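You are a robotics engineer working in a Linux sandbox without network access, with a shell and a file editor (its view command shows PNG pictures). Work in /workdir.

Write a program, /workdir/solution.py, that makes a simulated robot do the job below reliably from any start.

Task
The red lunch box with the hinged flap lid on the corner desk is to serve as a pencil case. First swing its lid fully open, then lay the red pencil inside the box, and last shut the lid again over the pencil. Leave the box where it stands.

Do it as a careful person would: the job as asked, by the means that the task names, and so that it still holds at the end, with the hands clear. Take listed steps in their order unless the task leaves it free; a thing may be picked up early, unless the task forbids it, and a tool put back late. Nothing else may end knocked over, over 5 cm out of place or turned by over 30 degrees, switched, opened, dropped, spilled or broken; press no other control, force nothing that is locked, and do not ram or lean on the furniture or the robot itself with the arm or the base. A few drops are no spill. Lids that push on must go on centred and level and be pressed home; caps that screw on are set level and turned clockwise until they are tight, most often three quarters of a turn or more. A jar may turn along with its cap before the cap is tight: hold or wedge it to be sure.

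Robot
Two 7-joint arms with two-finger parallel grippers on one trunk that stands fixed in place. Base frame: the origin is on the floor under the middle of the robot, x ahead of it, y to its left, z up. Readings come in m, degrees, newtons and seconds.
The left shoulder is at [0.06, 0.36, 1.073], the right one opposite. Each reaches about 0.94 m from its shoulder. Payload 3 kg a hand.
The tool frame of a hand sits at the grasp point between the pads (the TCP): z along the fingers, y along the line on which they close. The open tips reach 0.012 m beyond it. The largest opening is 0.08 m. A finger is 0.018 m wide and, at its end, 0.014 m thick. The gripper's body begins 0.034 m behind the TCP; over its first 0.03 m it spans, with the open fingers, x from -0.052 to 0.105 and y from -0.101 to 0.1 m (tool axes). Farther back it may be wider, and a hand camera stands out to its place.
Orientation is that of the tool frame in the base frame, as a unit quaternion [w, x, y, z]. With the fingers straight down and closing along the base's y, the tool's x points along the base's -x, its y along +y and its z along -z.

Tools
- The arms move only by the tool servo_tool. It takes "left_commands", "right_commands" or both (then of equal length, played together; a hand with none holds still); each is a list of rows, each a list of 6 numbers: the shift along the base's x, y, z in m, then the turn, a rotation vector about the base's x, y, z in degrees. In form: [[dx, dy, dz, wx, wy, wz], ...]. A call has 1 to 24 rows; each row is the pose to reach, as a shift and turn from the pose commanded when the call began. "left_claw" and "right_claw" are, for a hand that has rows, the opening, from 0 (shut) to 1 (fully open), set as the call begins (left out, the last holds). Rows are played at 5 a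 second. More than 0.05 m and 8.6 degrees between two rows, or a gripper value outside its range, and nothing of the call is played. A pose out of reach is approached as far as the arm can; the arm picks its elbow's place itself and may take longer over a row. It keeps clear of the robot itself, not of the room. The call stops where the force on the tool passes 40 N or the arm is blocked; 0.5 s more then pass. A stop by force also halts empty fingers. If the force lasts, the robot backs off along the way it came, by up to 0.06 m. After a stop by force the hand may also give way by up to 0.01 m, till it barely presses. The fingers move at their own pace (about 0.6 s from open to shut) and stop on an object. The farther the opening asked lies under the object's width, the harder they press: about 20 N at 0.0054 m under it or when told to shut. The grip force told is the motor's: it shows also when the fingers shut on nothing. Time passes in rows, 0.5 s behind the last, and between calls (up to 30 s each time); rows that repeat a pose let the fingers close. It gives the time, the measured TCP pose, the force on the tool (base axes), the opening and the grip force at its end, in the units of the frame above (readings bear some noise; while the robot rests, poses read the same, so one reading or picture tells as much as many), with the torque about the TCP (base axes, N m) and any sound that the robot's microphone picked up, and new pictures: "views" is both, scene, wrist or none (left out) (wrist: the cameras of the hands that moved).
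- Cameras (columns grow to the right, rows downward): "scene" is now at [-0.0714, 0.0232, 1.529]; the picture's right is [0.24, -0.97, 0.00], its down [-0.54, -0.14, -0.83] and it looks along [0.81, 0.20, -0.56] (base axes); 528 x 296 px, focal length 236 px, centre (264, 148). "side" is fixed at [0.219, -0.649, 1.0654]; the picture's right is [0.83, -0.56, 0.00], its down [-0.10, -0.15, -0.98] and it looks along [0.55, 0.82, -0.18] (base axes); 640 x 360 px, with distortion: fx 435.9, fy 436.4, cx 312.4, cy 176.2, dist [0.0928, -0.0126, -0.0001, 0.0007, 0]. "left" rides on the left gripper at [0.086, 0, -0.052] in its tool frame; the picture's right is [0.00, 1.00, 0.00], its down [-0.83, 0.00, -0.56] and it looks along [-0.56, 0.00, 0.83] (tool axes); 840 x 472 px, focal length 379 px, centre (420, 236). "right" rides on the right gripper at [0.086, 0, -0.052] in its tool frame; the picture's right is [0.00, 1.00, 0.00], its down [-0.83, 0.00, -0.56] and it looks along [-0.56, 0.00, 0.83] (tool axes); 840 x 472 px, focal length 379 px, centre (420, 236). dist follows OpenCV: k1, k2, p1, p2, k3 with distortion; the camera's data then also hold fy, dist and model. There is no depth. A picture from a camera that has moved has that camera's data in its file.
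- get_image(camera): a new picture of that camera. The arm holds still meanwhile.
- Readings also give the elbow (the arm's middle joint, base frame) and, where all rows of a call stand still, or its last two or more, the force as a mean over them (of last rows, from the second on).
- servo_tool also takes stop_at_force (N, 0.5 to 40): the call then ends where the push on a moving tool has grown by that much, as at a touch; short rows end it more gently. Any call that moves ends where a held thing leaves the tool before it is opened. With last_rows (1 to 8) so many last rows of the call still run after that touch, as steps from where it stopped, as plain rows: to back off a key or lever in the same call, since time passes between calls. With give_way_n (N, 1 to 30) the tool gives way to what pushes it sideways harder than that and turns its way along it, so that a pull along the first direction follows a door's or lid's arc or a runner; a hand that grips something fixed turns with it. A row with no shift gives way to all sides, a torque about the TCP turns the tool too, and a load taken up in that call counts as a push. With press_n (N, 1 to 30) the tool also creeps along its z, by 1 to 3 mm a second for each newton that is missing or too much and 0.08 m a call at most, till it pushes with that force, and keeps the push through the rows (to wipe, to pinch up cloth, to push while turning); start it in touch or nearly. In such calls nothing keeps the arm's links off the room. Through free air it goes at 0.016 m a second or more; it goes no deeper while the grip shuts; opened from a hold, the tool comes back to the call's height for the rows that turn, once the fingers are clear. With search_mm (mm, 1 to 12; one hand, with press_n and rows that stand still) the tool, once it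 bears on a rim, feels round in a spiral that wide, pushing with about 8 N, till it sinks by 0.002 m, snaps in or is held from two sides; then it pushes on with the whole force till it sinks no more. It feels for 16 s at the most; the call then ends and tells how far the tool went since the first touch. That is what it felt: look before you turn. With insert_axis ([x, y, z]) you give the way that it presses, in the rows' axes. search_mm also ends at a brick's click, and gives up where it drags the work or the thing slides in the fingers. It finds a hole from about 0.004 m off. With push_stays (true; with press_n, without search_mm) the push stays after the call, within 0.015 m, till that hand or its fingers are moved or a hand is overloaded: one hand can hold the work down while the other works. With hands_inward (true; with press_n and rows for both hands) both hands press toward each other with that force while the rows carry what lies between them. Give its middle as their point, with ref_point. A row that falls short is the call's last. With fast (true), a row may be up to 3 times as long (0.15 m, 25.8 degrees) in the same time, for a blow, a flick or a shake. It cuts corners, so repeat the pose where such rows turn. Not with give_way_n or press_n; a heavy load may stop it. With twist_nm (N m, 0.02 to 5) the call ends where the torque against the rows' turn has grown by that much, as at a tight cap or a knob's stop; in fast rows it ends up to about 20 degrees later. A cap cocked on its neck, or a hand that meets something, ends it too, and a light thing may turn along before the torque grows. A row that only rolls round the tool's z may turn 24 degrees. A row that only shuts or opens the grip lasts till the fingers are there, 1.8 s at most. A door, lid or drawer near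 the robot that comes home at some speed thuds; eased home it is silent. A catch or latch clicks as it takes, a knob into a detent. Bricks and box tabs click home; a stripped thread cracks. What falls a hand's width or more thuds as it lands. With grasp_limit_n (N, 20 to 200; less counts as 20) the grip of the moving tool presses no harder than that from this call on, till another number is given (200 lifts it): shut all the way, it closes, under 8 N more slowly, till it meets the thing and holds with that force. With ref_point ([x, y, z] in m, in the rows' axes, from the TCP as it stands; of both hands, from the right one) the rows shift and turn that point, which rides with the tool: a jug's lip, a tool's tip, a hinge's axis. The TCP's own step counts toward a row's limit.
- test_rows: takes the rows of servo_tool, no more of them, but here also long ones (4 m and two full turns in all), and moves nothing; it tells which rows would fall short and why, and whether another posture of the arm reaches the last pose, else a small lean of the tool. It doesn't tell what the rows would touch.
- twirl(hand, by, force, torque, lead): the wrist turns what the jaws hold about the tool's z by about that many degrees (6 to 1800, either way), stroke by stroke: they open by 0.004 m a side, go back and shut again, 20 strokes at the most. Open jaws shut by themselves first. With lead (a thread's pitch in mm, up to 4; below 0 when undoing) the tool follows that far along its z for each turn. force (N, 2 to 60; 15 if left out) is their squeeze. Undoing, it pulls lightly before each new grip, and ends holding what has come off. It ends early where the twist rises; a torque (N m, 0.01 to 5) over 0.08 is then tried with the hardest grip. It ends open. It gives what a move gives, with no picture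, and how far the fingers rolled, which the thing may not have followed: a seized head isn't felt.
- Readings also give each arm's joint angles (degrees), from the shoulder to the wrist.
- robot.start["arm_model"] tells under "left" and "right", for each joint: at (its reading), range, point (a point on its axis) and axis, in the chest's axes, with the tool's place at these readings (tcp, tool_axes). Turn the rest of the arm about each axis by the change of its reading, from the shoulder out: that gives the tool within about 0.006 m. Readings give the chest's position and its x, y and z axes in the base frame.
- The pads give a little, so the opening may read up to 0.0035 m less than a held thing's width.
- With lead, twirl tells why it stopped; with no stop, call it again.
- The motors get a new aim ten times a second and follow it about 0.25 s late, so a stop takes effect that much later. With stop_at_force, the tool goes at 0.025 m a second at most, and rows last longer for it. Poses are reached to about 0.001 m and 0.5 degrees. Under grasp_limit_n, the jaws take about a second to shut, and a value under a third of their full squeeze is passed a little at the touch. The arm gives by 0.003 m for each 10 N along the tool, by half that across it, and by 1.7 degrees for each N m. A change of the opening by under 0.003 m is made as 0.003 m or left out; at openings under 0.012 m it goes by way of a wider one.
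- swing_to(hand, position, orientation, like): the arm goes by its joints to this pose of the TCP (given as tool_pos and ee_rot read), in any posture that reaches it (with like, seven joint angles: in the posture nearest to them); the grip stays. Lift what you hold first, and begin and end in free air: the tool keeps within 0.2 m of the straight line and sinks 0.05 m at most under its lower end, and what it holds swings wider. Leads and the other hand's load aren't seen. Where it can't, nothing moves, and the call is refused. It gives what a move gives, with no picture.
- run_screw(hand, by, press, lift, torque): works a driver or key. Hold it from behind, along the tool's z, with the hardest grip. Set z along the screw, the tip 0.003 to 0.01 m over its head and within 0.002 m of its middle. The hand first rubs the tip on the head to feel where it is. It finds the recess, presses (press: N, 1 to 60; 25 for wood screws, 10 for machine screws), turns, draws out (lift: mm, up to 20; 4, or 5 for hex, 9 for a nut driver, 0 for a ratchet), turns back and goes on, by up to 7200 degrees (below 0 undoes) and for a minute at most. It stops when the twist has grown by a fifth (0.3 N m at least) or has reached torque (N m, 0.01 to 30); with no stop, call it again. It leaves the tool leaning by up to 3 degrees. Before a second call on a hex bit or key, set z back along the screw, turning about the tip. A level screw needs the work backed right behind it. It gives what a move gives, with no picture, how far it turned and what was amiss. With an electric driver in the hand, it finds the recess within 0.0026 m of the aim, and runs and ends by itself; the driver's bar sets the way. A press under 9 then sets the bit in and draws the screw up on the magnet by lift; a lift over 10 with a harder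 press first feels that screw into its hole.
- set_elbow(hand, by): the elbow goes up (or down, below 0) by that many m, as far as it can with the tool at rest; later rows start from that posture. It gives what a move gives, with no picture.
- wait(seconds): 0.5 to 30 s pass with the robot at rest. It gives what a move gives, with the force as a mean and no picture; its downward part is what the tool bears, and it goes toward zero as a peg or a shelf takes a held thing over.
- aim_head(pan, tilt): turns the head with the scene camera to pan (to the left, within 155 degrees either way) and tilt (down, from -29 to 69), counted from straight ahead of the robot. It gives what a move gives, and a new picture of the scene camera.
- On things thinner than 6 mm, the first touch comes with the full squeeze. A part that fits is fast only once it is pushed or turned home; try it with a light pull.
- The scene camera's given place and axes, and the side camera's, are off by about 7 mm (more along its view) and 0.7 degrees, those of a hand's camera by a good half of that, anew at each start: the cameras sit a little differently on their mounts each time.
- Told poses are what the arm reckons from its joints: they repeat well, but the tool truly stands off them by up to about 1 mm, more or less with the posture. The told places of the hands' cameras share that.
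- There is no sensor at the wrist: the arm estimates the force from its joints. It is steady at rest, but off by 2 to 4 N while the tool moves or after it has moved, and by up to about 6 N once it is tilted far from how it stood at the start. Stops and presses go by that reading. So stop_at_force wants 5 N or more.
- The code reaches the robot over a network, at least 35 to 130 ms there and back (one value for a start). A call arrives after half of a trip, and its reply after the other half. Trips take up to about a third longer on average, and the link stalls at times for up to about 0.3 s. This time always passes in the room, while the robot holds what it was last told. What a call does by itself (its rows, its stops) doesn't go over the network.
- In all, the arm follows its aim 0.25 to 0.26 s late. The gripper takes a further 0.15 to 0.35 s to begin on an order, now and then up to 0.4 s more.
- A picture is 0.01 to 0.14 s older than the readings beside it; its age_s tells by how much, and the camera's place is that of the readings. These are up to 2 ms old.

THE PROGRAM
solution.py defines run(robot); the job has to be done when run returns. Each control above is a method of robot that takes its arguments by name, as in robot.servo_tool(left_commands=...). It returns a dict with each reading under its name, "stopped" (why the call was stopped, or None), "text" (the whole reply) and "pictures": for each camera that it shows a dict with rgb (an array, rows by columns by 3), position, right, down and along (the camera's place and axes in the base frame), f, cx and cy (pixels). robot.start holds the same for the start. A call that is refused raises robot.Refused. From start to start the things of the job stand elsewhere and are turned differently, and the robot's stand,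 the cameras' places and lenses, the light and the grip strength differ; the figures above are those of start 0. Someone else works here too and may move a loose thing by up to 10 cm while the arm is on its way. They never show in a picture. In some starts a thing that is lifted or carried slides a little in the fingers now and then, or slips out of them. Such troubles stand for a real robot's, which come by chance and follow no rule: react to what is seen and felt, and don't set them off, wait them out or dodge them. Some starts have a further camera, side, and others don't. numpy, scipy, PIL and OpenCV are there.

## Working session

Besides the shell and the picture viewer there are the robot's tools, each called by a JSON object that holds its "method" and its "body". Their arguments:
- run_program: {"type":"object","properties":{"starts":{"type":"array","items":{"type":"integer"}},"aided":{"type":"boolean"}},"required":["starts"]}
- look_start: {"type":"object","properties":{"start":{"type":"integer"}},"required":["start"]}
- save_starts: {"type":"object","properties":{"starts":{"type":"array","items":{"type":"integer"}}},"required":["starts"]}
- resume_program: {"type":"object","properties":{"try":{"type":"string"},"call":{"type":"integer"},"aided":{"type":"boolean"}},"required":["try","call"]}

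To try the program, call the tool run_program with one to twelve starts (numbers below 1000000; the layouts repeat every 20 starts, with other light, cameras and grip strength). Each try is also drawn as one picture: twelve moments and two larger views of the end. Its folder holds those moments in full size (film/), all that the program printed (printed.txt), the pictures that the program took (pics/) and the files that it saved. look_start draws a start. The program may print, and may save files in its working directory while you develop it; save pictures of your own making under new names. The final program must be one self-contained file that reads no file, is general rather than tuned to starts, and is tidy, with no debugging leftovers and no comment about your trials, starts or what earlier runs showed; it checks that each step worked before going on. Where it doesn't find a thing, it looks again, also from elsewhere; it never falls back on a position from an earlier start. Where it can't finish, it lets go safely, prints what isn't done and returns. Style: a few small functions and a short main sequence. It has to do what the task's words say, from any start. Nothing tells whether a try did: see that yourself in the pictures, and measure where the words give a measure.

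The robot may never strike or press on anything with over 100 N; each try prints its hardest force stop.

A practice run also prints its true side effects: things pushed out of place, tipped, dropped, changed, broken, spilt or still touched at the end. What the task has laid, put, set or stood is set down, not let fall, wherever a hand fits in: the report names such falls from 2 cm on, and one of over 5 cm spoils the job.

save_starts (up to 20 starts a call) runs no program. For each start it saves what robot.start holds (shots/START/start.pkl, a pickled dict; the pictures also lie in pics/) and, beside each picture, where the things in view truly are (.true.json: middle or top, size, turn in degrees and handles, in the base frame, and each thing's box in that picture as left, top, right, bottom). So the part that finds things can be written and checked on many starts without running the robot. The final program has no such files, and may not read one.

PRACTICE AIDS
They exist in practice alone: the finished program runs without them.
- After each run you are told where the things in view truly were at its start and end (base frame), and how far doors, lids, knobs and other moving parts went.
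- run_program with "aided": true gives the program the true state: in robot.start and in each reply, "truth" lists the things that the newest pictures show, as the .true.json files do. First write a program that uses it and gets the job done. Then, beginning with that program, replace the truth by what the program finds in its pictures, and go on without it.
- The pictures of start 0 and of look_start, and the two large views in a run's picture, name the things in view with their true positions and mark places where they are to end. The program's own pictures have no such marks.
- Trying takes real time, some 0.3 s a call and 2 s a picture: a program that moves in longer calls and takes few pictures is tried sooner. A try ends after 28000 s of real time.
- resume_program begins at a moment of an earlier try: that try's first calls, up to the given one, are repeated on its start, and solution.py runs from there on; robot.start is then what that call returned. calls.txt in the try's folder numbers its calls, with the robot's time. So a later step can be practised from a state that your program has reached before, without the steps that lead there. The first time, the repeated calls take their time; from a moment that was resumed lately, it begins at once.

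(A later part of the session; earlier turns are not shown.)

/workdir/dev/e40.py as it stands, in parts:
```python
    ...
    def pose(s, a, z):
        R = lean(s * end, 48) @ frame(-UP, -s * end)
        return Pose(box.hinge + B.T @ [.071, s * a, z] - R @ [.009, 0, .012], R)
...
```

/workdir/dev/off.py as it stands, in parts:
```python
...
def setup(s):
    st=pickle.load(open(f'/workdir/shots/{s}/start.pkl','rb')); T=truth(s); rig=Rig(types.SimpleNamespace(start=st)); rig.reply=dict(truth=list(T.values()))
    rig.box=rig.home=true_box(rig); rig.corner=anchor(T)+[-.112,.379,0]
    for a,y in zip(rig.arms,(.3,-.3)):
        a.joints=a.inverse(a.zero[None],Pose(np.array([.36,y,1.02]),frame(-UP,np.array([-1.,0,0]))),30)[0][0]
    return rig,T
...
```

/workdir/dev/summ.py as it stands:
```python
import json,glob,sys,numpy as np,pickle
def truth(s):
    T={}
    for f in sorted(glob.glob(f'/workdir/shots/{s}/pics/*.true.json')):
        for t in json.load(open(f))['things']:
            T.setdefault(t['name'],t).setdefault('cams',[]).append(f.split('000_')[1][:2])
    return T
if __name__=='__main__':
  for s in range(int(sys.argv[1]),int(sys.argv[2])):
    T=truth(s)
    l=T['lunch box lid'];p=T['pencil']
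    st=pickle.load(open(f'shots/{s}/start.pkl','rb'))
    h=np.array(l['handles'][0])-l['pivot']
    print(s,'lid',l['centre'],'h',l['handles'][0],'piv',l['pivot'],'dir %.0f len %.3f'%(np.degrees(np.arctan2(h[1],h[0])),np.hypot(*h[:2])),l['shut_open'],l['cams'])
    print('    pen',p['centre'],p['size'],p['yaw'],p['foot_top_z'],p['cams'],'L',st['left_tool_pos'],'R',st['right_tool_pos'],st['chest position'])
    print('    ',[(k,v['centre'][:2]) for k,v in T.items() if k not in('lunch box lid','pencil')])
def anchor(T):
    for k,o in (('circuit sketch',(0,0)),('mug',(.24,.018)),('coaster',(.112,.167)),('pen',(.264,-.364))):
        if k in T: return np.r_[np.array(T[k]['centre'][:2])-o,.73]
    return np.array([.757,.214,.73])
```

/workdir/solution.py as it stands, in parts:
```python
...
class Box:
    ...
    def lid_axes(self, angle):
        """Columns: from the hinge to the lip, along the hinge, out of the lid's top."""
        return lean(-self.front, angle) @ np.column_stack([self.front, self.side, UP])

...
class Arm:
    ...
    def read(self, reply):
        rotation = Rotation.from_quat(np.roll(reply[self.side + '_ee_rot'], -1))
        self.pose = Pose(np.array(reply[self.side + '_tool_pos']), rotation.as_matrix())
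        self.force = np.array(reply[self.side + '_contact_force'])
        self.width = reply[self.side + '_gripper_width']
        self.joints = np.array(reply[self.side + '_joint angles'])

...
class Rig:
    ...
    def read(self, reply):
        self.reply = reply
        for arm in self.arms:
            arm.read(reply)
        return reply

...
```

{"method": "run_program", "body": {"starts": [30000,31005,32008,33010,34011,35012,36013,37017,38018,39019], "aided": false}}

```text
start 30000: the program ran to its end; ended at 609 s after 246 calls; force stops 0; side effects: none; picture: runs/087_start30000/film.png
truly, at the start (base frame, m): lunch box lid middle [0.753, -0.151, 0.797], turned to -0.0 degrees (shut 0.0, open 105.0); pencil middle [0.686, 0.051, 0.734], turned -30.0 degrees; mug cover middle [0.915, 0.129, 0.834], turned 0.0 degrees; circuit sketch middle [0.657, 0.114, 0.73], its own corners [[0.549, 0.132, 0.73], [0.631, 0.008, 0.73], [0.764, 0.096, 0.73], [0.683, 0.22, 0.73]], 100% lying open; silver first monitor middle [1.025, 0.339, 1.245], turned to 0.0 degrees (shut 0.0, open 25.0); mug middle [0.897, 0.132, 0.773], turned 170.0 degrees
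truly, at the end (base frame, m): lunch box lid middle [0.744, -0.023, 0.84], turned to 105.0 degrees (shut 0.0, open 105.0); pencil middle [0.686, 0.05, 0.734], turned -30.0 degrees; lunch box top [0.747, -0.135, 0.734], turned 1.0 degrees; circuit sketch middle [0.657, 0.114, 0.73], its own corners [[0.549, 0.132, 0.73], [0.631, 0.008, 0.73], [0.764, 0.096, 0.73], [0.683, 0.22, 0.73]], 100% lying open
truly, parts that move: lunch box lid turns from 0 (shut) to 105 (open) degrees: -0 at the start, -0 to 105 on the way, 105 at the end; silver first monitor turns from 0 (shut) to 25 (open) degrees: 0 at the start, 0 to 0 on the way, 0 at the end; office chair seat turns from 0 (shut) to 360 (open) degrees: -0 at the start, -0 to -0 on the way, -0 at the end
Once more: no hand finds a way there.
Once more: no hand finds a way there.
Once more: no hand finds a way there.
Once more: no hand finds a way there.
Once more: no hand finds a way there.
Once more: no hand finds a way there.
Not done: laying the pencil in the box, shutting the lid, leaving the box in its place (6 attempts have failed).

start 31005: the program ran to its end; ended at 304 s after 181 calls; force stops 1, the hardest at 40 N; side effects: none; picture: runs/087_start31005/film.png
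truly, at the start (base frame, m): lunch box lid middle [0.658, 0.058, 0.797], turned to -0.0 degrees (shut 0.0, open 105.0); pencil middle [0.6, 0.327, 0.734], turned 132.0 degrees; fleece wrap middle [0.82, -0.361, 0.79], its own corners [[1.117, -0.441, 0.765], [0.635, -0.087, 0.658], [0.739, -0.347, 0.42], [1.018, -0.483, 0.594]], 17% lying open; lunch box middle [0.658, 0.055, 0.752], turned -180.0 degrees; timing sketch middle [0.712, 0.032, 0.73], its own corners [[0.691, -0.121, 0.73], [0.841, -0.052, 0.73], [0.732, 0.184, 0.73], [0.583, 0.116, 0.73]], 100% lying open
truly, at the end (base frame, m): lunch box lid middle [0.655, 0.057, 0.797], turned to -0.0 degrees (shut 0.0, open 105.0); pencil middle [0.651, 0.086, 0.738], turned -179.0 degrees; circuit sketch middle [0.657, 0.264, 0.73], its own corners [[0.549, 0.282, 0.73], [0.63, 0.158, 0.73], [0.764, 0.245, 0.73], [0.684, 0.369, 0.73]], 100% lying open
truly, parts that move: lunch box lid turns from 0 (shut) to 105 (open) degrees: -0 at the start, -0 to 105 on the way, -0 at the end; silver first monitor turns from 0 (shut) to 25 (open) degrees: 0 at the start, 0 to 0 on the way, 0 at the end

start 32008: the program ran to its end; ended at 365 s after 198 calls; force stops 0; side effects: none; picture: runs/087_start32008/film.png
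truly, at the start (base frame, m): lunch box lid middle [0.804, -0.136, 0.797], turned to -0.0 degrees (shut 0.0, open 105.0); pencil middle [0.783, 0.069, 0.734], turned 47.0 degrees; circuit sketch middle [0.757, 0.114, 0.73], its own corners [[0.649, 0.132, 0.73], [0.731, 0.008, 0.73], [0.864, 0.096, 0.73], [0.783, 0.22, 0.73]], 100% lying open; memory card box middle [0.869, 0.281, 0.741], turned 20.0 degrees; coaster middle [0.869, 0.281, 0.732], turned 0.0 degrees
truly, at the end (base frame, m): lunch box lid middle [0.805, -0.137, 0.797], turned to -0.0 degrees (shut 0.0, open 105.0); pencil middle [0.781, -0.121, 0.738], turned 57.0 degrees; lunch box top [0.807, -0.138, 0.734], turned -123.0 degrees
truly, parts that move: lunch box lid turns from 0 (shut) to 105 (open) degrees: -0 at the start, -0 to 105 on the way, -0 at the end; office chair seat turns from 0 (shut) to 360 (open) degrees: -0 at the start, -0 to -0 on the way, -0 at the end; silver first monitor turns from 0 (shut) to 25 (open) degrees: 0 at the start, 0 to 0 on the way, 0 at the end

start 33010: the program ran to its end; ended at 353 s after 214 calls; force stops 1, the hardest at 40 N; side effects: none; picture: runs/087_start33010/film.png
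truly, at the start (base frame, m): lunch box lid middle [0.765, -0.197, 0.797], turned to -0.0 degrees (shut 0.0, open 105.0); pencil middle [0.764, 0.098, 0.734], turned -139.0 degrees; circuit sketch middle [0.707, 0.114, 0.73], its own corners [[0.599, 0.132, 0.73], [0.681, 0.008, 0.73], [0.814, 0.096, 0.73], [0.733, 0.22, 0.73]], 100% lying open
truly, at the end (base frame, m): lunch box lid middle [0.763, -0.204, 0.797], turned to -0.0 degrees (shut 0.0, open 105.0); pencil middle [0.78, -0.179, 0.738], turned 137.0 degrees; lunch box top [0.761, -0.206, 0.734], turned 138.0 degrees
truly, parts that move: lunch box lid turns from 0 (shut) to 105 (open) degrees: -0 at the start, -0 to 105 on the way, -0 at the end; office chair seat turns from 0 (shut) to 360 (open) degrees: -0 at the start, -0 to -0 on the way, -0 at the end

start 34011: the program ran to its end; ended at 322 s after 183 calls; force stops 0; side effects: none; picture: runs/087_start34011/film.png
truly, at the start (base frame, m): lunch box lid middle [0.677, -0.123, 0.797], turned to -0.0 degrees (shut 0.0, open 105.0); pencil middle [0.76, 0.134, 0.734], turned 123.0 degrees; circuit sketch middle [0.657, 0.114, 0.73], its own corners [[0.549, 0.132, 0.73], [0.631, 0.008, 0.73], [0.764, 0.096, 0.73], [0.683, 0.22, 0.73]], 100% lying open; memory card box middle [0.769, 0.281, 0.741], turned 20.0 degrees; coaster middle [0.769, 0.281, 0.732], turned 0.0 degrees; lunch box middle [0.677, -0.12, 0.752], turned 6.0 degrees; mug cover middle [0.915, 0.129, 0.834], turned 0.0 degrees
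truly, at the end (base frame, m): lunch box lid middle [0.675, -0.123, 0.797], turned to -0.0 degrees (shut 0.0, open 105.0); pencil middle [0.655, -0.15, 0.738], turned -175.0 degrees; circuit sketch middle [0.655, 0.112, 0.73], its own corners [[0.547, 0.13, 0.73], [0.628, 0.006, 0.73], [0.762, 0.094, 0.73], [0.681, 0.218, 0.73]], 100% lying open
truly, parts that move: lunch box lid turns from 0 (shut) to 105 (open) degrees: -0 at the start, -0 to 105 on the way, -0 at the end; office chair seat turns from 0 (shut) to 360 (open) degrees: -0 at the start, -0 to -0 on the way, -0 at the end; silver first monitor turns from 0 (shut) to 25 (open) degrees: 0 at the start, 0 to 0 on the way, 0 at the end

start 35012: the program ran to its end; ended at 301 s after 173 calls; force stops 0; side effects: none; picture: runs/087_start35012/film.png
truly, at the start (base frame, m): lunch box lid middle [0.553, -0.216, 0.797], turned to -0.0 degrees (shut 0.0, open 105.0); pencil middle [0.619, 0.006, 0.734], turned 111.0 degrees; mug cover middle [0.815, 0.079, 0.834], turned 0.0 degrees; circuit sketch middle [0.557, 0.064, 0.73], its own corners [[0.449, 0.082, 0.73], [0.531, -0.042, 0.73], [0.664, 0.046, 0.73], [0.583, 0.17, 0.73]], 100% lying open; mug middle [0.797, 0.082, 0.773], turned 170.0 degrees; test wire middle [0.784, 0.084, 0.731]; memory card box middle [0.669, 0.231, 0.741], turned 20.0 degrees; coaster middle [0.669, 0.231, 0.732], turned 0.0 degrees; timing sketch middle [0.612, -0.168, 0.73], its own corners [[0.591, -0.321, 0.73], [0.741, -0.252, 0.73], [0.632, -0.016, 0.73], [0.483, -0.084, 0.731]], 100% lying open; lunch box middle [0.554, -0.214, 0.752], turned -25.0 degrees; silver first monitor middle [0.925, 0.289, 1.245], turned to 0.0 degrees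 (shut 0.0, open 25.0); fleece wrap middle [0.72, -0.561, 0.79], its own corners [[1.017, -0.641, 0.765], [0.535, -0.287, 0.658], [0.639, -0.547, 0.42], [0.918, -0.683, 0.594]], 17% lying open
truly, at the end (base frame, m): lunch box lid middle [0.547, -0.219, 0.797], turned to -0.0 degrees (shut 0.0, open 105.0); pencil middle [0.534, -0.24, 0.738], turned 153.0 degrees; lunch box middle [0.548, -0.217, 0.752], turned -27.0 degrees; circuit sketch middle [0.557, 0.065, 0.73], its own corners [[0.45, 0.083, 0.73], [0.53, -0.041, 0.73], [0.665, 0.046, 0.73], [0.584, 0.17, 0.73]], 100% lying open; timing sketch middle [0.611, -0.169, 0.73], its own corners [[0.591, -0.321, 0.73], [0.741, -0.252, 0.73], [0.631, -0.016, 0.73], [0.481, -0.086, 0.731]], 100% lying open; memory card box middle [0.669, 0.231, 0.741], turned 20.0 degrees; coaster middle [0.669, 0.231, 0.732], turned 0.0 degrees
truly, parts that move: lunch box lid turns from 0 (shut) to 105 (open) degrees: -0 at the start, -0 to 105 on the way, -0 at the end; silver first monitor turns from 0 (shut) to 25 (open) degrees: 0 at the start, -0.2 to 0 on the way, -0.2 at the end; office chair seat turns from 0 (shut) to 360 (open) degrees: -0 at the start, -0 to -0 on the way, -0 at the end
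Once more: the right hand was stopped on its way.

start 36013: the program ran to its end; ended at 376 s after 208 calls; force stops 0; side effects: none; picture: runs/087_start36013/film.png
truly, at the start (base frame, m): lunch box lid middle [0.771, -0.162, 0.797], turned to -0.0 degrees (shut 0.0, open 105.0); pencil middle [0.767, 0.085, 0.734], turned -50.0 degrees; circuit sketch middle [0.707, 0.064, 0.73], its own corners [[0.599, 0.082, 0.73], [0.681, -0.042, 0.73], [0.814, 0.046, 0.73], [0.733, 0.17, 0.731]], 100% lying open
truly, at the end (base frame, m): lunch box lid middle [0.768, -0.152, 0.797], turned to -0.0 degrees (shut 0.0, open 105.0); pencil middle [0.767, -0.18, 0.738], turned -10.0 degrees
truly, parts that move: lunch box lid turns from 0 (shut) to 105 (open) degrees: -0 at the start, -0 to 105 on the way, -0 at the end; office chair seat turns from 0 (shut) to 360 (open) degrees: -0 at the start, -0 to -0 on the way, -0 at the end; silver first monitor turns from 0 (shut) to 25 (open) degrees: 0 at the start, 0 to 0 on the way, 0 at the end

start 37017: the program ran to its end; ended at 332 s after 185 calls; force stops 1, the hardest at 40 N; side effects: none; picture: runs/087_start37017/film.png
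truly, at the start (base frame, m): lunch box lid middle [0.837, -0.017, 0.797], turned to -0.0 degrees (shut 0.0, open 105.0); pencil middle [0.678, 0.291, 0.734], turned 18.0 degrees; fleece wrap middle [0.87, -0.411, 0.79], its own corners [[1.167, -0.491, 0.765], [0.685, -0.137, 0.658], [0.789, -0.397, 0.42], [1.068, -0.533, 0.594]], 17% lying open
truly, at the end (base frame, m): lunch box lid middle [0.835, -0.026, 0.797], turned to -0.0 degrees (shut 0.0, open 105.0); pencil middle [0.834, 0.004, 0.738], turned 2.0 degrees
truly, parts that move: lunch box lid turns from 0 (shut) to 105 (open) degrees: -0 at the start, -0 to 105 on the way, -0 at the end; office chair seat turns from 0 (shut) to 360 (open) degrees: -0 at the start, -0 to -0 on the way, -0 at the end; silver first monitor turns from 0 (shut) to 25 (open) degrees: 0 at the start, 0 to 0 on the way, 0 at the end

start 38018: the program ran to its end; ended at 461 s after 267 calls; force stops 0; side effects: none; picture: runs/087_start38018/film.png
truly, at the start (base frame, m): lunch box lid middle [0.754, -0.211, 0.797], turned to -0.0 degrees (shut 0.0, open 105.0); pencil middle [0.746, 0.133, 0.734], turned -172.0 degrees
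truly, at the end (base frame, m): lunch box lid middle [0.75, -0.216, 0.797], turned to -0.0 degrees (shut 0.0, open 105.0); pencil middle [0.758, -0.19, 0.738], turned 152.0 degrees; lunch box top [0.749, -0.218, 0.734], turned 152.0 degrees
truly, parts that move: lunch box lid turns from 0 (shut) to 105 (open) degrees: -0 at the start, -0 to 105 on the way, -0 at the end; silver first monitor turns from 0 (shut) to 25 (open) degrees: 0 at the start, 0 to 0 on the way, 0 at the end; office chair seat turns from 0 (shut) to 360 (open) degrees: -0 at the start, -0 to -0 on the way, -0 at the end
Once more: the right hand was stopped on its way.
Once more: the right hand was stopped on its way.
Once more: the pencil is not between the fingers.

start 39019: the program ran to its end; ended at 355 s after 194 calls; force stops 0; side effects: none; picture: runs/087_start39019/film.png
truly, at the start (base frame, m): lunch box lid middle [0.695, -0.105, 0.797], turned to -0.0 degrees (shut 0.0, open 105.0); pencil middle [0.551, 0.116, 0.734], turned -130.0 degrees; circuit sketch middle [0.607, 0.164, 0.73], its own corners [[0.499, 0.182, 0.73], [0.581, 0.058, 0.73], [0.714, 0.146, 0.73], [0.633, 0.27, 0.73]], 100% lying open; fleece wrap middle [0.77, -0.461, 0.79], its own corners [[1.067, -0.541, 0.765], [0.585, -0.187, 0.658], [0.689, -0.447, 0.42], [0.968, -0.583, 0.594]], 17% lying open; lunch box middle [0.698, -0.105, 0.752], turned -91.0 degrees; memory card box middle [0.719, 0.331, 0.741], turned 20.0 degrees; timing sketch middle [0.662, -0.068, 0.73], its own corners [[0.641, -0.221, 0.73], [0.791, -0.152, 0.73], [0.682, 0.084, 0.73], [0.532, 0.015, 0.731]], 100% lying open; coaster middle [0.719, 0.331, 0.732], turned 0.0 degrees
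truly, at the end (base frame, m): lunch box lid middle [0.696, -0.104, 0.797], turned to -0.0 degrees (shut 0.0, open 105.0); pencil middle [0.667, -0.102, 0.738], turned -92.0 degrees; lunch box top [0.699, -0.104, 0.734], turned -92.0 degrees; circuit sketch middle [0.606, 0.164, 0.73], its own corners [[0.499, 0.182, 0.73], [0.58, 0.058, 0.73], [0.714, 0.146, 0.73], [0.633, 0.27, 0.73]], 100% lying open
truly, parts that move: lunch box lid turns from 0 (shut) to 105 (open) degrees: -0 at the start, -0 to 105 on the way, -0 at the end; office chair seat turns from 0 (shut) to 360 (open) degrees: -0 at the start, -0 to -0 on the way, -0 at the end; silver first monitor turns from 0 (shut) to 25 (open) degrees: 0 at the start, 0 to 0 on the way, 0 at the end
```

View /workdir/runs/087_start30000/film.png

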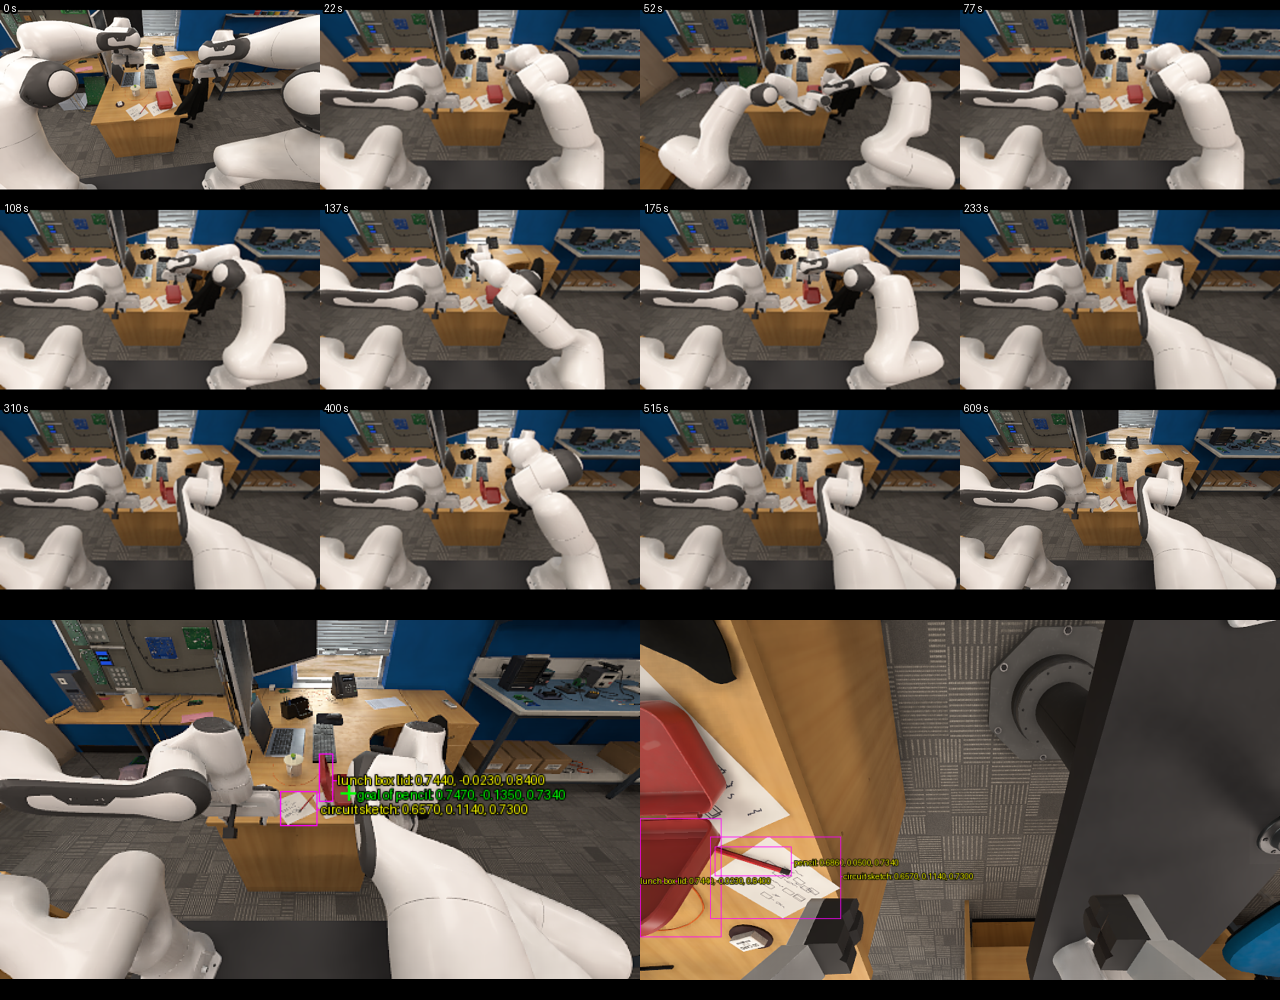

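```bash
cd /workdir; cat runs/087_start30000/calls.txt | paste -sd' ' | fold -w 200; ls dev src; cat dev/build.sh dev/L.sh dev/S.sh; cat src/z_dev.py
```

```text
1 3.8 s servo_tool 2 4.9 s aim_head 3 7.5 s swing_to 4 7.5 s test_rows 5 7.5 s get_image 6 10.7 s swing_to 7 10.7 s test_rows 8 15.7 s swing_to 9 15.7 s test_rows 10 15.7 s get_image 11 18.6 s swing_t
o 12 18.6 s test_rows 13 18.7 s get_image 14 21.7 s swing_to 15 21.7 s test_rows 16 21.7 s get_image 17 26.0 s swing_to 18 26.0 s test_rows 19 35.1 s swing_to 20 35.1 s test_rows 21 35.2 s get_image 2
2 36.7 s servo_tool 23 38.1 s servo_tool 24 39.4 s servo_tool 25 41.4 s servo_tool 26 45.5 s swing_to 27 45.5 s test_rows 28 46.8 s servo_tool 29 48.2 s servo_tool 30 49.7 s servo_tool 31 51.1 s servo
_tool 32 52.4 s servo_tool 33 53.8 s servo_tool 34 54.9 s servo_tool 35 56.5 s servo_tool 36 57.8 s servo_tool 37 59.6 s servo_tool 38 61.1 s servo_tool 39 65.1 s swing_to 40 65.2 s test_rows 41 71.1 
s swing_to 42 71.2 s test_rows 43 71.2 s get_image 44 74.0 s swing_to 45 74.0 s test_rows 46 74.1 s get_image 47 77.1 s swing_to 48 77.2 s test_rows 49 77.2 s get_image 50 81.0 s swing_to 51 81.0 s te
st_rows 52 91.3 s swing_to 53 91.3 s test_rows 54 92.7 s servo_tool 55 92.7 s get_image 56 94.3 s servo_tool 57 95.6 s servo_tool 58 97.2 s servo_tool 59 99.7 s servo_tool 60 101.2 s servo_tool 61 102
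.6 s servo_tool 62 104.3 s servo_tool 63 105.7 s servo_tool 64 107.0 s servo_tool 65 108.4 s servo_tool 66 109.7 s servo_tool 67 111.1 s servo_tool 68 112.4 s servo_tool 69 114.4 s servo_tool 70 116.5
 s servo_tool 71 120.5 s swing_to 72 120.5 s test_rows 73 123.8 s swing_to 74 123.9 s test_rows 75 123.9 s get_image 76 127.0 s swing_to 77 127.1 s test_rows 78 127.1 s get_image 79 130.0 s swing_to 8
0 130.1 s test_rows 81 130.1 s get_image 82 136.9 s swing_to 83 137.0 s test_rows 84 137.0 s get_image 85 139.8 s swing_to 86 139.9 s test_rows 87 139.9 s get_image 88 142.9 s swing_to 89 143.0 s test
_rows 90 143.0 s get_image 91 146.8 s swing_to 92 146.9 s test_rows 93 156.6 s swing_to 94 156.6 s test_rows 95 157.9 s servo_tool 96 158.0 s get_image 97 159.6 s servo_tool 98 160.9 s servo_tool 99 1
62.2 s servo_tool 100 164.8 s servo_tool 101 166.2 s servo_tool 102 167.5 s servo_tool 103 169.2 s servo_tool 104 170.6 s servo_tool 105 171.9 s servo_tool 106 173.3 s servo_tool 107 174.6 s servo_too
l 108 176.0 s servo_tool 109 177.3 s servo_tool 110 179.3 s servo_tool 111 181.4 s servo_tool 112 185.5 s swing_to 113 185.5 s test_rows 114 188.8 s swing_to 115 188.9 s test_rows 116 188.9 s get_imag
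e 117 192.0 s swing_to 118 192.1 s test_rows 119 192.1 s get_image 120 195.0 s swing_to 121 195.1 s test_rows 122 195.1 s get_image 123 200.4 s swing_to 124 200.5 s test_rows 125 204.9 s swing_to 126 
204.9 s test_rows 127 206.9 s servo_tool 128 206.9 s get_image 129 211.3 s swing_to 130 211.3 s test_rows 131 259.4 s swing_to 132 259.4 s test_rows 133 259.4 s get_image 134 262.6 s swing_to 135 262.
6 s test_rows 136 262.6 s get_image 137 265.6 s swing_to 138 265.6 s test_rows 139 265.7 s get_image 140 270.8 s swing_to 141 270.9 s test_rows 142 275.3 s swing_to 143 275.3 s test_rows 144 275.4 s g
et_image 145 279.8 s swing_to 146 279.8 s test_rows 147 324.7 s swing_to 148 324.8 s test_rows 149 324.8 s get_image 150 327.9 s swing_to 151 328.0 s test_rows 152 328.0 s get_image 153 331.0 s swing_
to 154 331.0 s test_rows 155 331.0 s get_image 156 336.2 s swing_to 157 336.2 s test_rows 158 340.6 s swing_to 159 340.7 s test_rows 160 340.7 s get_image 161 345.1 s swing_to 162 345.1 s test_rows 16
3 394.2 s swing_to 164 394.3 s test_rows 165 394.3 s get_image 166 397.4 s swing_to 167 397.5 s test_rows 168 397.5 s get_image 169 400.4 s swing_to 170 400.5 s test_rows 171 400.5 s get_image 172 406
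.1 s swing_to 173 406.1 s test_rows 174 410.5 s swing_to 175 410.6 s test_rows 176 410.6 s get_image 177 415.0 s swing_to 178 415.0 s test_rows 179 462.5 s swing_to 180 462.5 s test_rows 181 462.6 s g
et_image 182 465.7 s swing_to 183 465.7 s test_rows 184 465.8 s get_image 185 468.7 s swing_to 186 468.8 s test_rows 187 468.8 s get_image 188 474.2 s swing_to 189 474.2 s test_rows 190 478.6 s swing_
to 191 478.7 s test_rows 192 478.7 s get_image 193 483.1 s swing_to 194 483.1 s test_rows 195 531.5 s swing_to 196 531.5 s test_rows 197 531.6 s get_image 198 534.7 s swing_to 199 534.8 s test_rows 20
0 534.8 s get_image 201 537.7 s swing_to 202 537.8 s test_rows 203 537.8 s get_image 204 542.9 s swing_to 205 543.0 s test_rows 206 547.4 s swing_to 207 547.4 s test_rows 208 547.5 s get_image 209 551
.8 s swing_to 210 551.9 s test_rows 211 598.0 s swing_to 212 598.0 s test_rows 213 598.1 s get_image 214 601.2 s swing_to 215 601.2 s test_rows 216 601.3 s get_image 217 604.2 s swing_to 218 604.2 s t
est_rows 219 604.3 s get_image 220 609.4 s swing_to 221 609.4 s test_rows
dev:
L.sh
S.sh
build.sh
c1.py
cam.py
diag.py
e1.py
e10.py
e11.py
e12.py
e13.py
e14.py
e15.py
e16.py
e17.py
e18.py
e19.py
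e2.py
e20.py
e21.py
e22.py
e23.py
e24.py
e25.py
e26.py
e27.py
e28.py
e29.py
e3.py
e30.py
e31.py
e32.py
e33.py
e34.py
e35.py
e36.py
e37.py
e38.py
e39.py
e4.py
e40.py
e41.py
e42.py
e43.py
e44.py
e45.py
e46.py
e47.py
e48.py
e5.py
e50.py
e51.py
e52.py
e53.py
e6.py
e7.py
e8.py
e9.py
fit1.py
fit2.py
fit3.py
kin.py
last.sh
lib0.py
load.py
logs.sh
m.jpg
model.py
mont.py
off.py
old
release.sh
release_2.py
res1.py
res2.py
scenes.png
shape.pkl
sides.jpg
summ.py
t.py
t1.py
t10.py
t11.py
t12.py
t13.py
t2.py
t3.py
t4.py
t5.py
t6.py
t7.py
t8.py
t9.py
tab.py
tab2.py
v1.py
v2.py

src:
a_geo.py
b_arm.py
c_routes.py
d_see.py
e_move.py
f_look.py
g_catch.py
h_job.py
z_dev.py
#!/bin/bash
cd /workdir; cat src/[a-z]_*.py > solution.py; python3 -m py_compile solution.py
#!/bin/bash
# usage: L.sh run starts...
r=$1; shift
for s in "$@"; do echo "== $s"; grep -v "${X:-plan .* None\|opening\|   seat\|  down\|   off\|  hold\|11, -*1)$}" /workdir/runs/${r}_start$s/log.txt | sed 's/(the readings.*//; s/swing ([^/]*)) /swing /; s/  */ /g' | cut -c1-${W:-260} | head -${N:-44}; done
#!/bin/bash
# one line per event of interest
for d in /workdir/runs/$1_start*; do echo "== ${d##*start} $(grep -c survey $d/log.txt) surveys, catch tries $(grep -c '  seat' $d/log.txt), slides $(grep -c '  slide' $d/log.txt), presses $(grep -c 'press 0.0 ' $d/log.txt)"; grep "${P:-FAILED\|  swing\|release}" $d/log.txt | sed 's/swing ([^/]*)) /swing /; s/((.*//; s/  */ /g' | cut -c1-160 | paste -sd'|' | sed 's/| release/\n release/g'; done


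import pickle
DATA = []
def log(*a):
    print(*a, file=open('log.txt', 'a'))
def thing(rig, name):
    return next((t for t in rig.reply.get('truth', []) if t['name'] == name), None)
def state(rig):
    l, b = thing(rig, 'lunch box lid'), thing(rig, 'lunch box')
    snd = [x[:60] for x in rig.reply.get('text', '').split('\n') if 'click' in x or 'thud' in x]
    return ((l['now'], l['pivot']) if l else ('',), b and (b['yaw'], b.get('tilt', '')), *snd)
def true_box(rig):
    l = thing(rig, 'lunch box lid')
    if not l: return None
    ax = np.array(l['axis']); n = unit(np.cross(UP, ax) * [1, 1, 0])
    if l['now'] < 60: n = unit(n + unit((np.array(l['handles'][0]) - l['pivot']) * [1, 1, 0]))
    return Box(*(np.array(l['pivot']) + HINGE_BACK * n)[:2], np.degrees(np.arctan2(n[1], n[0])), l['now'])
def error(rig, b):
    t = true_box(rig)
    return np.round(np.r_[(b.middle - t.middle) @ t.lid_axes(0)[:, :2] * 1e3, t.offset(b)[1], b.angle - t.angle], 1) if t else ''
def stage(rig, arm, box):
    t = true_box(rig)
    return f'{arm.width * 1e3:.0f}/' + (f'{t.angle:.0f}/' + ','.join(f'{v:.0f}' for v in (t.middle - box.middle) @ box.lid_axes(0)[:, :2] * 1e3) if t else f'{np.linalg.norm(arm.force):.0f}N') + '*' * len(state(rig)[2:])
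def keep(rig, cam, r):
    rig.kept = r['pictures'][cam]
    if 'truth' in r: rig.reply = dict(rig.reply, truth=r['truth'])
    v = dict(rig.kept); v['rgb'] = cv2.imencode('.jpg', v['rgb'], [cv2.IMWRITE_JPEG_QUALITY, 98, cv2.IMWRITE_JPEG_SAMPLING_FACTOR, cv2.IMWRITE_JPEG_SAMPLING_FACTOR_444])[1]
    DATA.append(dict(cam=cam, view=v, truth=r.get('truth'), box=np.r_[rig.box.pose, rig.box.angle])); pickle.dump(DATA, open('data.pkl', 'wb'))
np.set_printoptions(suppress=True, linewidth=200)
def pen(rig):
    p = thing(rig, 'pencil'); return p and (p['centre'], p['yaw'], p.get('tilt'))
```

```bash
cd /workdir; cat dev/off.py; ls -t dev/*.py | head -8; grep -l carry_routes dev/*.py; nproc; ls shots | paste -sd' '
```

```text
import sys,pickle,time,types; sys.path.insert(0,'/workdir/dev')
from summ import truth,anchor
exec(open('/workdir/solution.py').read()); exec(open('/workdir/dev/diag.py').read())
def log(*a): pass
def setup(s):
    st=pickle.load(open(f'/workdir/shots/{s}/start.pkl','rb')); T=truth(s); rig=Rig(types.SimpleNamespace(start=st)); rig.reply=dict(truth=list(T.values()))
    rig.box=rig.home=true_box(rig); rig.corner=anchor(T)+[-.112,.379,0]
    for a,y in zip(rig.arms,(.3,-.3)):
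        a.joints=a.inverse(a.zero[None],Pose(np.array([.36,y,1.02]),frame(-UP,np.array([-1.,0,0]))),30)[0][0]
    return rig,T
def rooms(rig,b):
    o=rig.plan(rig.arms,lid_routes(Box(*b.pose,0),False),b); c=rig.plan(rig.arms,lid_routes(Box(*b.pose,105),True),b)
    return f'{plan_opening(rig,b)[0]*1e3:.0f}/{o.room*1e3:.0f}/{c.room*1e3:.0f}'+(f'{c.arm.side[0]}{c.route.cost:.4f}'.replace(' ','') if c.room>-.02 else '')
from multiprocessing import Pool
dev/release_2.py
dev/res2.py
dev/off.py
dev/t5.py
dev/res1.py
dev/model.py
dev/t4.py
dev/t3.py
dev/release_2.py
dev/t9.py
2
0 1 10 11 12 13 14 15 16 17 18 19 2 3 4 5 6 7 8 9
```

```bash
cd /workdir; grep -n "" src/h_job.py | sed -n 1,140p
```

```text
1:
2:
3:# ---------------------------------------------------------------- the other steps
4:
5:def swing_lid(rig, shutting):
6:    """Carries the lid to its end. If the jaws then cannot open freely, it is taken back up, where it leans off the finger."""
7:    box = rig.box
8:    arm, route = rig.set_out(rig.arms, lid_routes(box, shutting))
9:    rig.settle(arm, .08)
10:    check_box(rig, arm)
11:    rig.lead(arm, route.poses[1:2], step=.015)
12:    rig.settle(arm, .08)
13:    rig.lead(arm, route.poses[2:3], step=.005)
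14:    rig.grip(arm, route.widths[0], grasp_limit_n=20)
15:    rig.box = Box(*box.pose, LID_OPEN)
16:    out = [(arm.width, state(rig))]  #DEV
17:    stages = list(zip(route.poses[2:-2], route.widths))
18:    for pose, width in stages[1:]:
19:        rig.lead(arm, [pose], step=.008, claw=width)
20:        out.append(stage(rig, arm, box))  #DEV
21:    idle = arm.force
22:    rig.grip(arm, .08)
23:    log('  release', idle, arm.force, arm.width)  #DEV
24:    if shutting and arm.force[2] - idle[2] > 5.5:
25:        for pose, width in stages[-1:] * 2 + stages[::-1]:
26:            rig.lead(arm, [pose], step=.008, claw=width)
27:            log('   back', stage(rig, arm, box))  #DEV
28:        raise Failed('the lid has caught on a finger')
29:    rig.lead(arm, route.poses[-2:], step=.01)
30:    log('  swing', *out, state(rig))  #DEV
31:    rig.box = Box(*box.pose, route.angles[-1])
32:    park(rig, arm)
33:    rig.box = Box(*box.pose, LID_OPEN)
34:
35:
36:def press_lid(rig):
37:    arm, route = rig.set_out(rig.arms, press_routes(rig.box))
38:    rig.grip(arm, 0)
39:    rig.lead(arm, route.poses[1:2], step=.02)
40:    idle = arm.force[2]
41:    for depth in np.arange(0, .02, .003):
42:        moved = rig.move({arm: [shifted(route.poses[2], -depth * UP)]}, step=.001)
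43:        log('  press', depth, arm.force, arm.pose.p[2], state(rig))  #DEV
44:        if not moved or 'click' in rig.reply['text'] or arm.force[2] - idle > 27:
45:            break
46:    rig.lead(arm, route.poses[1::-1], step=.02)
47:
48:
49:def slide_box(rig, goal):
50:    arm, route = rig.set_out(rig.arms, slide_routes(rig.box, goal))
51:    rig.grip(arm, route.widths[0])
52:    rig.lead(arm, route.poses[1:2], step=.02)
53:    for _ in range(3):
54:        if rig.move({arm: route.poses[2:4]}, step=.003):
55:            break
56:    log('  slide', np.round(goal.pose * [1e3, 1e3, 1]), arm.force, arm.pose.p[2], state(rig))  #DEV
57:    rig.lead(arm, [shifted(arm.aim, .09 * UP)], step=.015)
58:    rig.box = goal
59:
60:
61:def pinch_up(rig, arm, grasp):
62:    """Feels for what the pencil lies on and shuts the jaws just clear of it, lest they gather up paper."""
63:    rig.lead(arm, [shifted(grasp, .008 * UP)], step=.02)
64:    rig.move({arm: [shifted(grasp, -.0035 * UP)] * 3}, step=.0015)
65:    ground = arm.pose.p[2] - grasp.p[2]
66:    log('  ground', round(ground * 1e3, 1), arm.force)  #DEV
67:    if ground > .003:
68:        raise Failed('a finger has come down on something')
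69:    rig.lead(arm, [shifted(grasp, (ground + .0015) * UP)] * 3)
70:    log('  clear', round((arm.pose.p[2] - grasp.p[2]) * 1e3, 1), arm.force)  #DEV
71:    rig.grip(arm, 0, grasp_limit_n=20)
72:    rig.pencil_taken = True
73:
74:
75:def carry_pencil(rig):
76:    """Lays the pencil in the box or, where no hand can, at a place from which the other one can."""
77:    box, pencil = rig.box, find_pencil(rig)
78:    routes = carry_routes(box, pencil, places_in_box(box), (-12, 0, 12))
79:    routes += carry_routes(box, pencil, places_on_desk(box, rig.corner), (0,))
80:    arm, route = rig.set_out(rig.arms, routes)
81:    rig.settle(arm, route.widths[0])
82:    seen = spot_pencil(rig.look(arm.side), pencil.middle)
83:    log('  pencil', np.round(pencil.middle, 3), seen and np.round((seen.middle - pencil.middle) * 1e3), pen(rig))  #DEV
84:    if not seen or np.linalg.norm(seen.middle - pencil.middle) > .02 or abs(seen.way @ pencil.way) < .98:
85:        raise Failed('the pencil has been moved')
86:    pinch_up(rig, arm, shifted(route.poses[1], seen.middle - pencil.middle))
87:    for poses, step in ((route.poses[2:-1], .02), ([shifted(route.poses[-1], .01 * UP)], .015), (route.poses[-1:], .003)):
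88:        log('  hold', arm.width, arm.force, pen(rig))  #DEV
89:        if not .004 < arm.width < .011:
90:            raise Failed('the pencil is not between the fingers')
91:        rig.lead(arm, poses, step=step)
92:    log('  down', arm.width, arm.force, pen(rig), state(rig))  #DEV
93:    rig.grip(arm, .016)
94:    rig.lead(arm, route.poses[-2:-4:-1], step=.015)
95:
96:
97:# ---------------------------------------------------------------- the job
98:
99:def lid_is_shut(rig):
100:    return rig.box.angle < rig.home.angle + LID_AJAR / 2
101:
102:
103:def lid_is_open(rig):
104:    return rig.box.angle > LID_OPEN - 3
105:
106:
107:def pencil_is_in(rig):
108:    return rig.pencil_taken and any(pencil_on_floor(view, rig.box) for view in rig.views)
109:
110:
111:def box_is_home(rig):
112:    distance, turned = rig.box.offset(rig.home)
113:    return distance < .012 and abs(turned) < 6
114:
115:
116:def room_left(rig, box):
117:    """The least room that the hands would have, with the box there, in the steps at the lid that are still to come."""
118:    room = rig.plan(rig.arms, lid_routes(Box(*box.pose, LID_OPEN), shutting=True), box).room
119:    if room > -.03 and box.angle < 10:
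120:        room = min(room, rig.plan(rig.arms, lid_routes(box, shutting=False), box).room)
121:    if room > -.03 and lid_is_shut(rig):
122:        room = min(room, plan_opening(rig, box)[0] + .003)
123:    return room
124:
125:
126:def make_room(rig):
127:    """Slides the box, by as little as will do, where the hands lack room or it has drifted far; True if it did."""
128:    box, low = rig.box, rig.box.angle < 10
129:    best, most = box, -1 if low and box.offset(rig.home)[0] > .052 else room_left(rig, box)
130:    log('  here', round(most, 3))  #DEV
131:    if most < (min(.008 * rig.setbacks - .006, .008) if low else -.012):
132:        for stand in stands(rig.home, box, rig.arms[1].points[0]):
133:            best, most = max((best, most), (stand, room_left(rig, stand) - .003), key=lambda choice: choice[1])
134:            if most > .006:
135:                break
136:    if best is not box:
137:        log('  room', round(most, 3), np.round(rig.home.offset(best), 3))  #DEV
138:        slide_box(rig, best)
139:    return best is not box
140:
```

```bash
cd /workdir; cat dev/summ.py dev/diag.py; cat > dev/p0.py <<'EOF'
exec(open('/workdir/dev/off.py').read())
import glob,re
for s in range(20):
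    rig,T=setup(s); p=T.get('pencil')
    b=rig.box
    print(s,'corner',np.round(rig.corner[:2],3),'box',np.round(b.pose[:2]-rig.corner[:2],3),round(b.pose[2]),'pencil',p and (np.round(np.array(p['centre'][:2])-rig.corner[:2],3),p['yaw'],'rel',np.round((np.array(p['centre'])-b.middle)@b.lid_axes(0)[:,:2],3)))
EOF
bash dev/build.sh; python3 dev/p0.py; cp dev/release_2.py solution.py
```

```text
import json,glob,sys,numpy as np,pickle
def truth(s):
    T={}
    for f in sorted(glob.glob(f'/workdir/shots/{s}/pics/*.true.json')):
        for t in json.load(open(f))['things']:
            T.setdefault(t['name'],t).setdefault('cams',[]).append(f.split('000_')[1][:2])
    return T
if __name__=='__main__':
  for s in range(int(sys.argv[1]),int(sys.argv[2])):
    T=truth(s)
    l=T['lunch box lid'];p=T['pencil']
    st=pickle.load(open(f'shots/{s}/start.pkl','rb'))
    h=np.array(l['handles'][0])-l['pivot']
    print(s,'lid',l['centre'],'h',l['handles'][0],'piv',l['pivot'],'dir %.0f len %.3f'%(np.degrees(np.arctan2(h[1],h[0])),np.hypot(*h[:2])),l['shut_open'],l['cams'])
    print('    pen',p['centre'],p['size'],p['yaw'],p['foot_top_z'],p['cams'],'L',st['left_tool_pos'],'R',st['right_tool_pos'],st['chest position'])
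    print('    ',[(k,v['centre'][:2]) for k,v in T.items() if k not in('lunch box lid','pencil')])
def anchor(T):
    for k,o in (('circuit sketch',(0,0)),('mug',(.24,.018)),('coaster',(.112,.167)),('pen',(.264,-.364))):
        if k in T: return np.r_[np.array(T[k]['centre'][:2])-o,.73]
    return np.array([.757,.214,.73])
def diag(pl, box, place, other, start=None):
    A=pl.arm; q=(A.joints if start is None else start)[None]; worst=[]
    way=[A.joints+(pl.postures[0]-A.joints)*t for t in np.linspace(0,1,13)[2:-1]]; n=len(way)
    ang=[pl.route.angles[0]]*n+list(pl.route.angles)
    for i,(q,a) in enumerate(zip(way+list(pl.postures),ang)):
        q=q[None]; miss=A.inverse(q,pl.route.poses[i-n],1)[1] if i>=n else np.zeros(1); free=i<=n
        balls=A.balls(q); body=slice(None if free else -3); p=(balls-place)[0]
        T=dict(miss=-5*miss+(miss<1e-3),reach=2*(WRIST_REACH-np.linalg.norm(balls[:,7]-balls[:,0],axis=1)),joint=np.minimum(q-A.low,A.high-q)[0]/500,
          pillar=(rod_distance(balls[:,6:],A.points[0]-.4*UP,A.points[0])-RADII[6:]-.12)[0],
          fold=(np.linalg.norm(balls[:,10:,None]-balls[:,None,2:6],axis=3)-RADII[10:,None]-RADII[2:6])[0]+.02,
          apart=(np.linalg.norm(balls[:,body,None]-other,axis=3)-RADII[body,None]-RADII)[0],
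          desk=(p[:,2]-RADII)[body], room=(room_distance(balls,place)-RADII)[0,body]+1e-6, near=(box.distance(balls,a)-RADII)[0,body]+(-.005 if free else pl.route.snug))
        for k,v in T.items():
            j=np.unravel_index(np.argmin(v),v.shape); worst.append((round(float(v.min())*1000),k,i-n,tuple(map(int,j)),balls[0,j[0]]-place if k=='room' else None))
    out={}
    for w in sorted(worst,key=lambda w:w[0]): out.setdefault(w[1],w)
    return ' '.join(f'{w[1]}{w[0]}@{w[2]}{w[3]}'+('' if w[4] is None else str(np.round(w[4]*100))) for w in list(out.values())[:2])
0 corner [0.545 0.493] box [ 0.208 -0.641] -87 pencil (array([ 0.141, -0.442]), -30.0, 'rel', array([-0.202, -0.056]))
1 corner [0.645 0.493] box [ 0.22  -0.596] -96 pencil (array([ 0.107, -0.365]), -142.0, 'rel', array([-0.218, -0.135]))
2 corner [0.595 0.493] box [ 0.159 -0.601] -106 pencil (array([ 0.149, -0.396]), 57.0, 'rel', array([-0.195, -0.065]))
3 corner [0.645 0.593] box [ 0.121 -0.643] 31 pencil (array([ 0.143, -0.338]), -168.0, 'rel', array([0.174, 0.251]))
4 corner [0.595 0.443] box [ 0.194 -0.635] -167 pencil (array([ 0.166, -0.368]), 92.0, 'rel', array([-0.035, -0.267]))
5 corner [0.545 0.643] box [ 0.113 -0.588] 90 pencil (array([ 0.055, -0.316]), 132.0, 'rel', array([0.272, 0.056]))
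6 corner [0.495 0.493] box [ 0.143 -0.605] 166 pencil (array([ 0.107, -0.308]), 76.0, 'rel', array([ 0.109, -0.279]))
7 corner [0.595 0.543] box [ 0.12  -0.631] 83 pencil (array([ 0.175, -0.372]), 103.0, 'rel', array([ 0.264, -0.024]))
8 corner [0.645 0.493] box [ 0.161 -0.63 ] 147 pencil (array([ 0.138, -0.424]), 47.0, 'rel', array([ 0.132, -0.161]))
9 corner [0.545 0.593] box [ 0.154 -0.638] 136 pencil (array([ 0.134, -0.371]), 59.0, 'rel', array([ 0.199, -0.179]))
10 corner [0.595 0.493] box [ 0.168 -0.692] 45 pencil (array([ 0.169, -0.395]), -139.0, 'rel', array([0.21, 0.21]))
11 corner [0.545 0.493] box [ 0.132 -0.613] -84 pencil (array([ 0.215, -0.359]), 123.0, 'rel', array([-0.243,  0.111]))
12 corner [0.445 0.443] box [ 0.109 -0.657] -115 pencil (array([ 0.174, -0.437]), 111.0, 'rel', array([-0.227, -0.034]))
13 corner [0.595 0.443] box [ 0.176 -0.602] -100 pencil (array([ 0.172, -0.358]), -50.0, 'rel', array([-0.239, -0.048]))
14 corner [0.595 0.593] box [ 0.12  -0.639] 61 pencil (array([ 0.114, -0.31 ]), -49.0, 'rel', array([0.284, 0.167]))
15 corner [0.545 0.493] box [ 0.161 -0.635] 19 pencil (array([ 0.109, -0.3  ]), -94.0, 'rel', array([0.061, 0.333]))
16 corner [0.595 0.643] box [ 0.122 -0.606] 115 pencil (array([ 0.115, -0.356]), 149.0, 'rel', array([ 0.228, -0.101]))
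17 corner [0.595 0.593] box [ 0.243 -0.613] 91 pencil (array([ 0.083, -0.302]), 18.0, 'rel', array([0.314, 0.153]))
18 corner [0.595 0.443] box [ 0.158 -0.656] 63 pencil (array([ 0.151, -0.31 ]), -172.0, 'rel', array([0.304, 0.165]))
19 corner [0.495 0.543] box [ 0.203 -0.648] 179 pencil (array([ 0.056, -0.427]), -130.0, 'rel', array([ 0.152, -0.218]))
```

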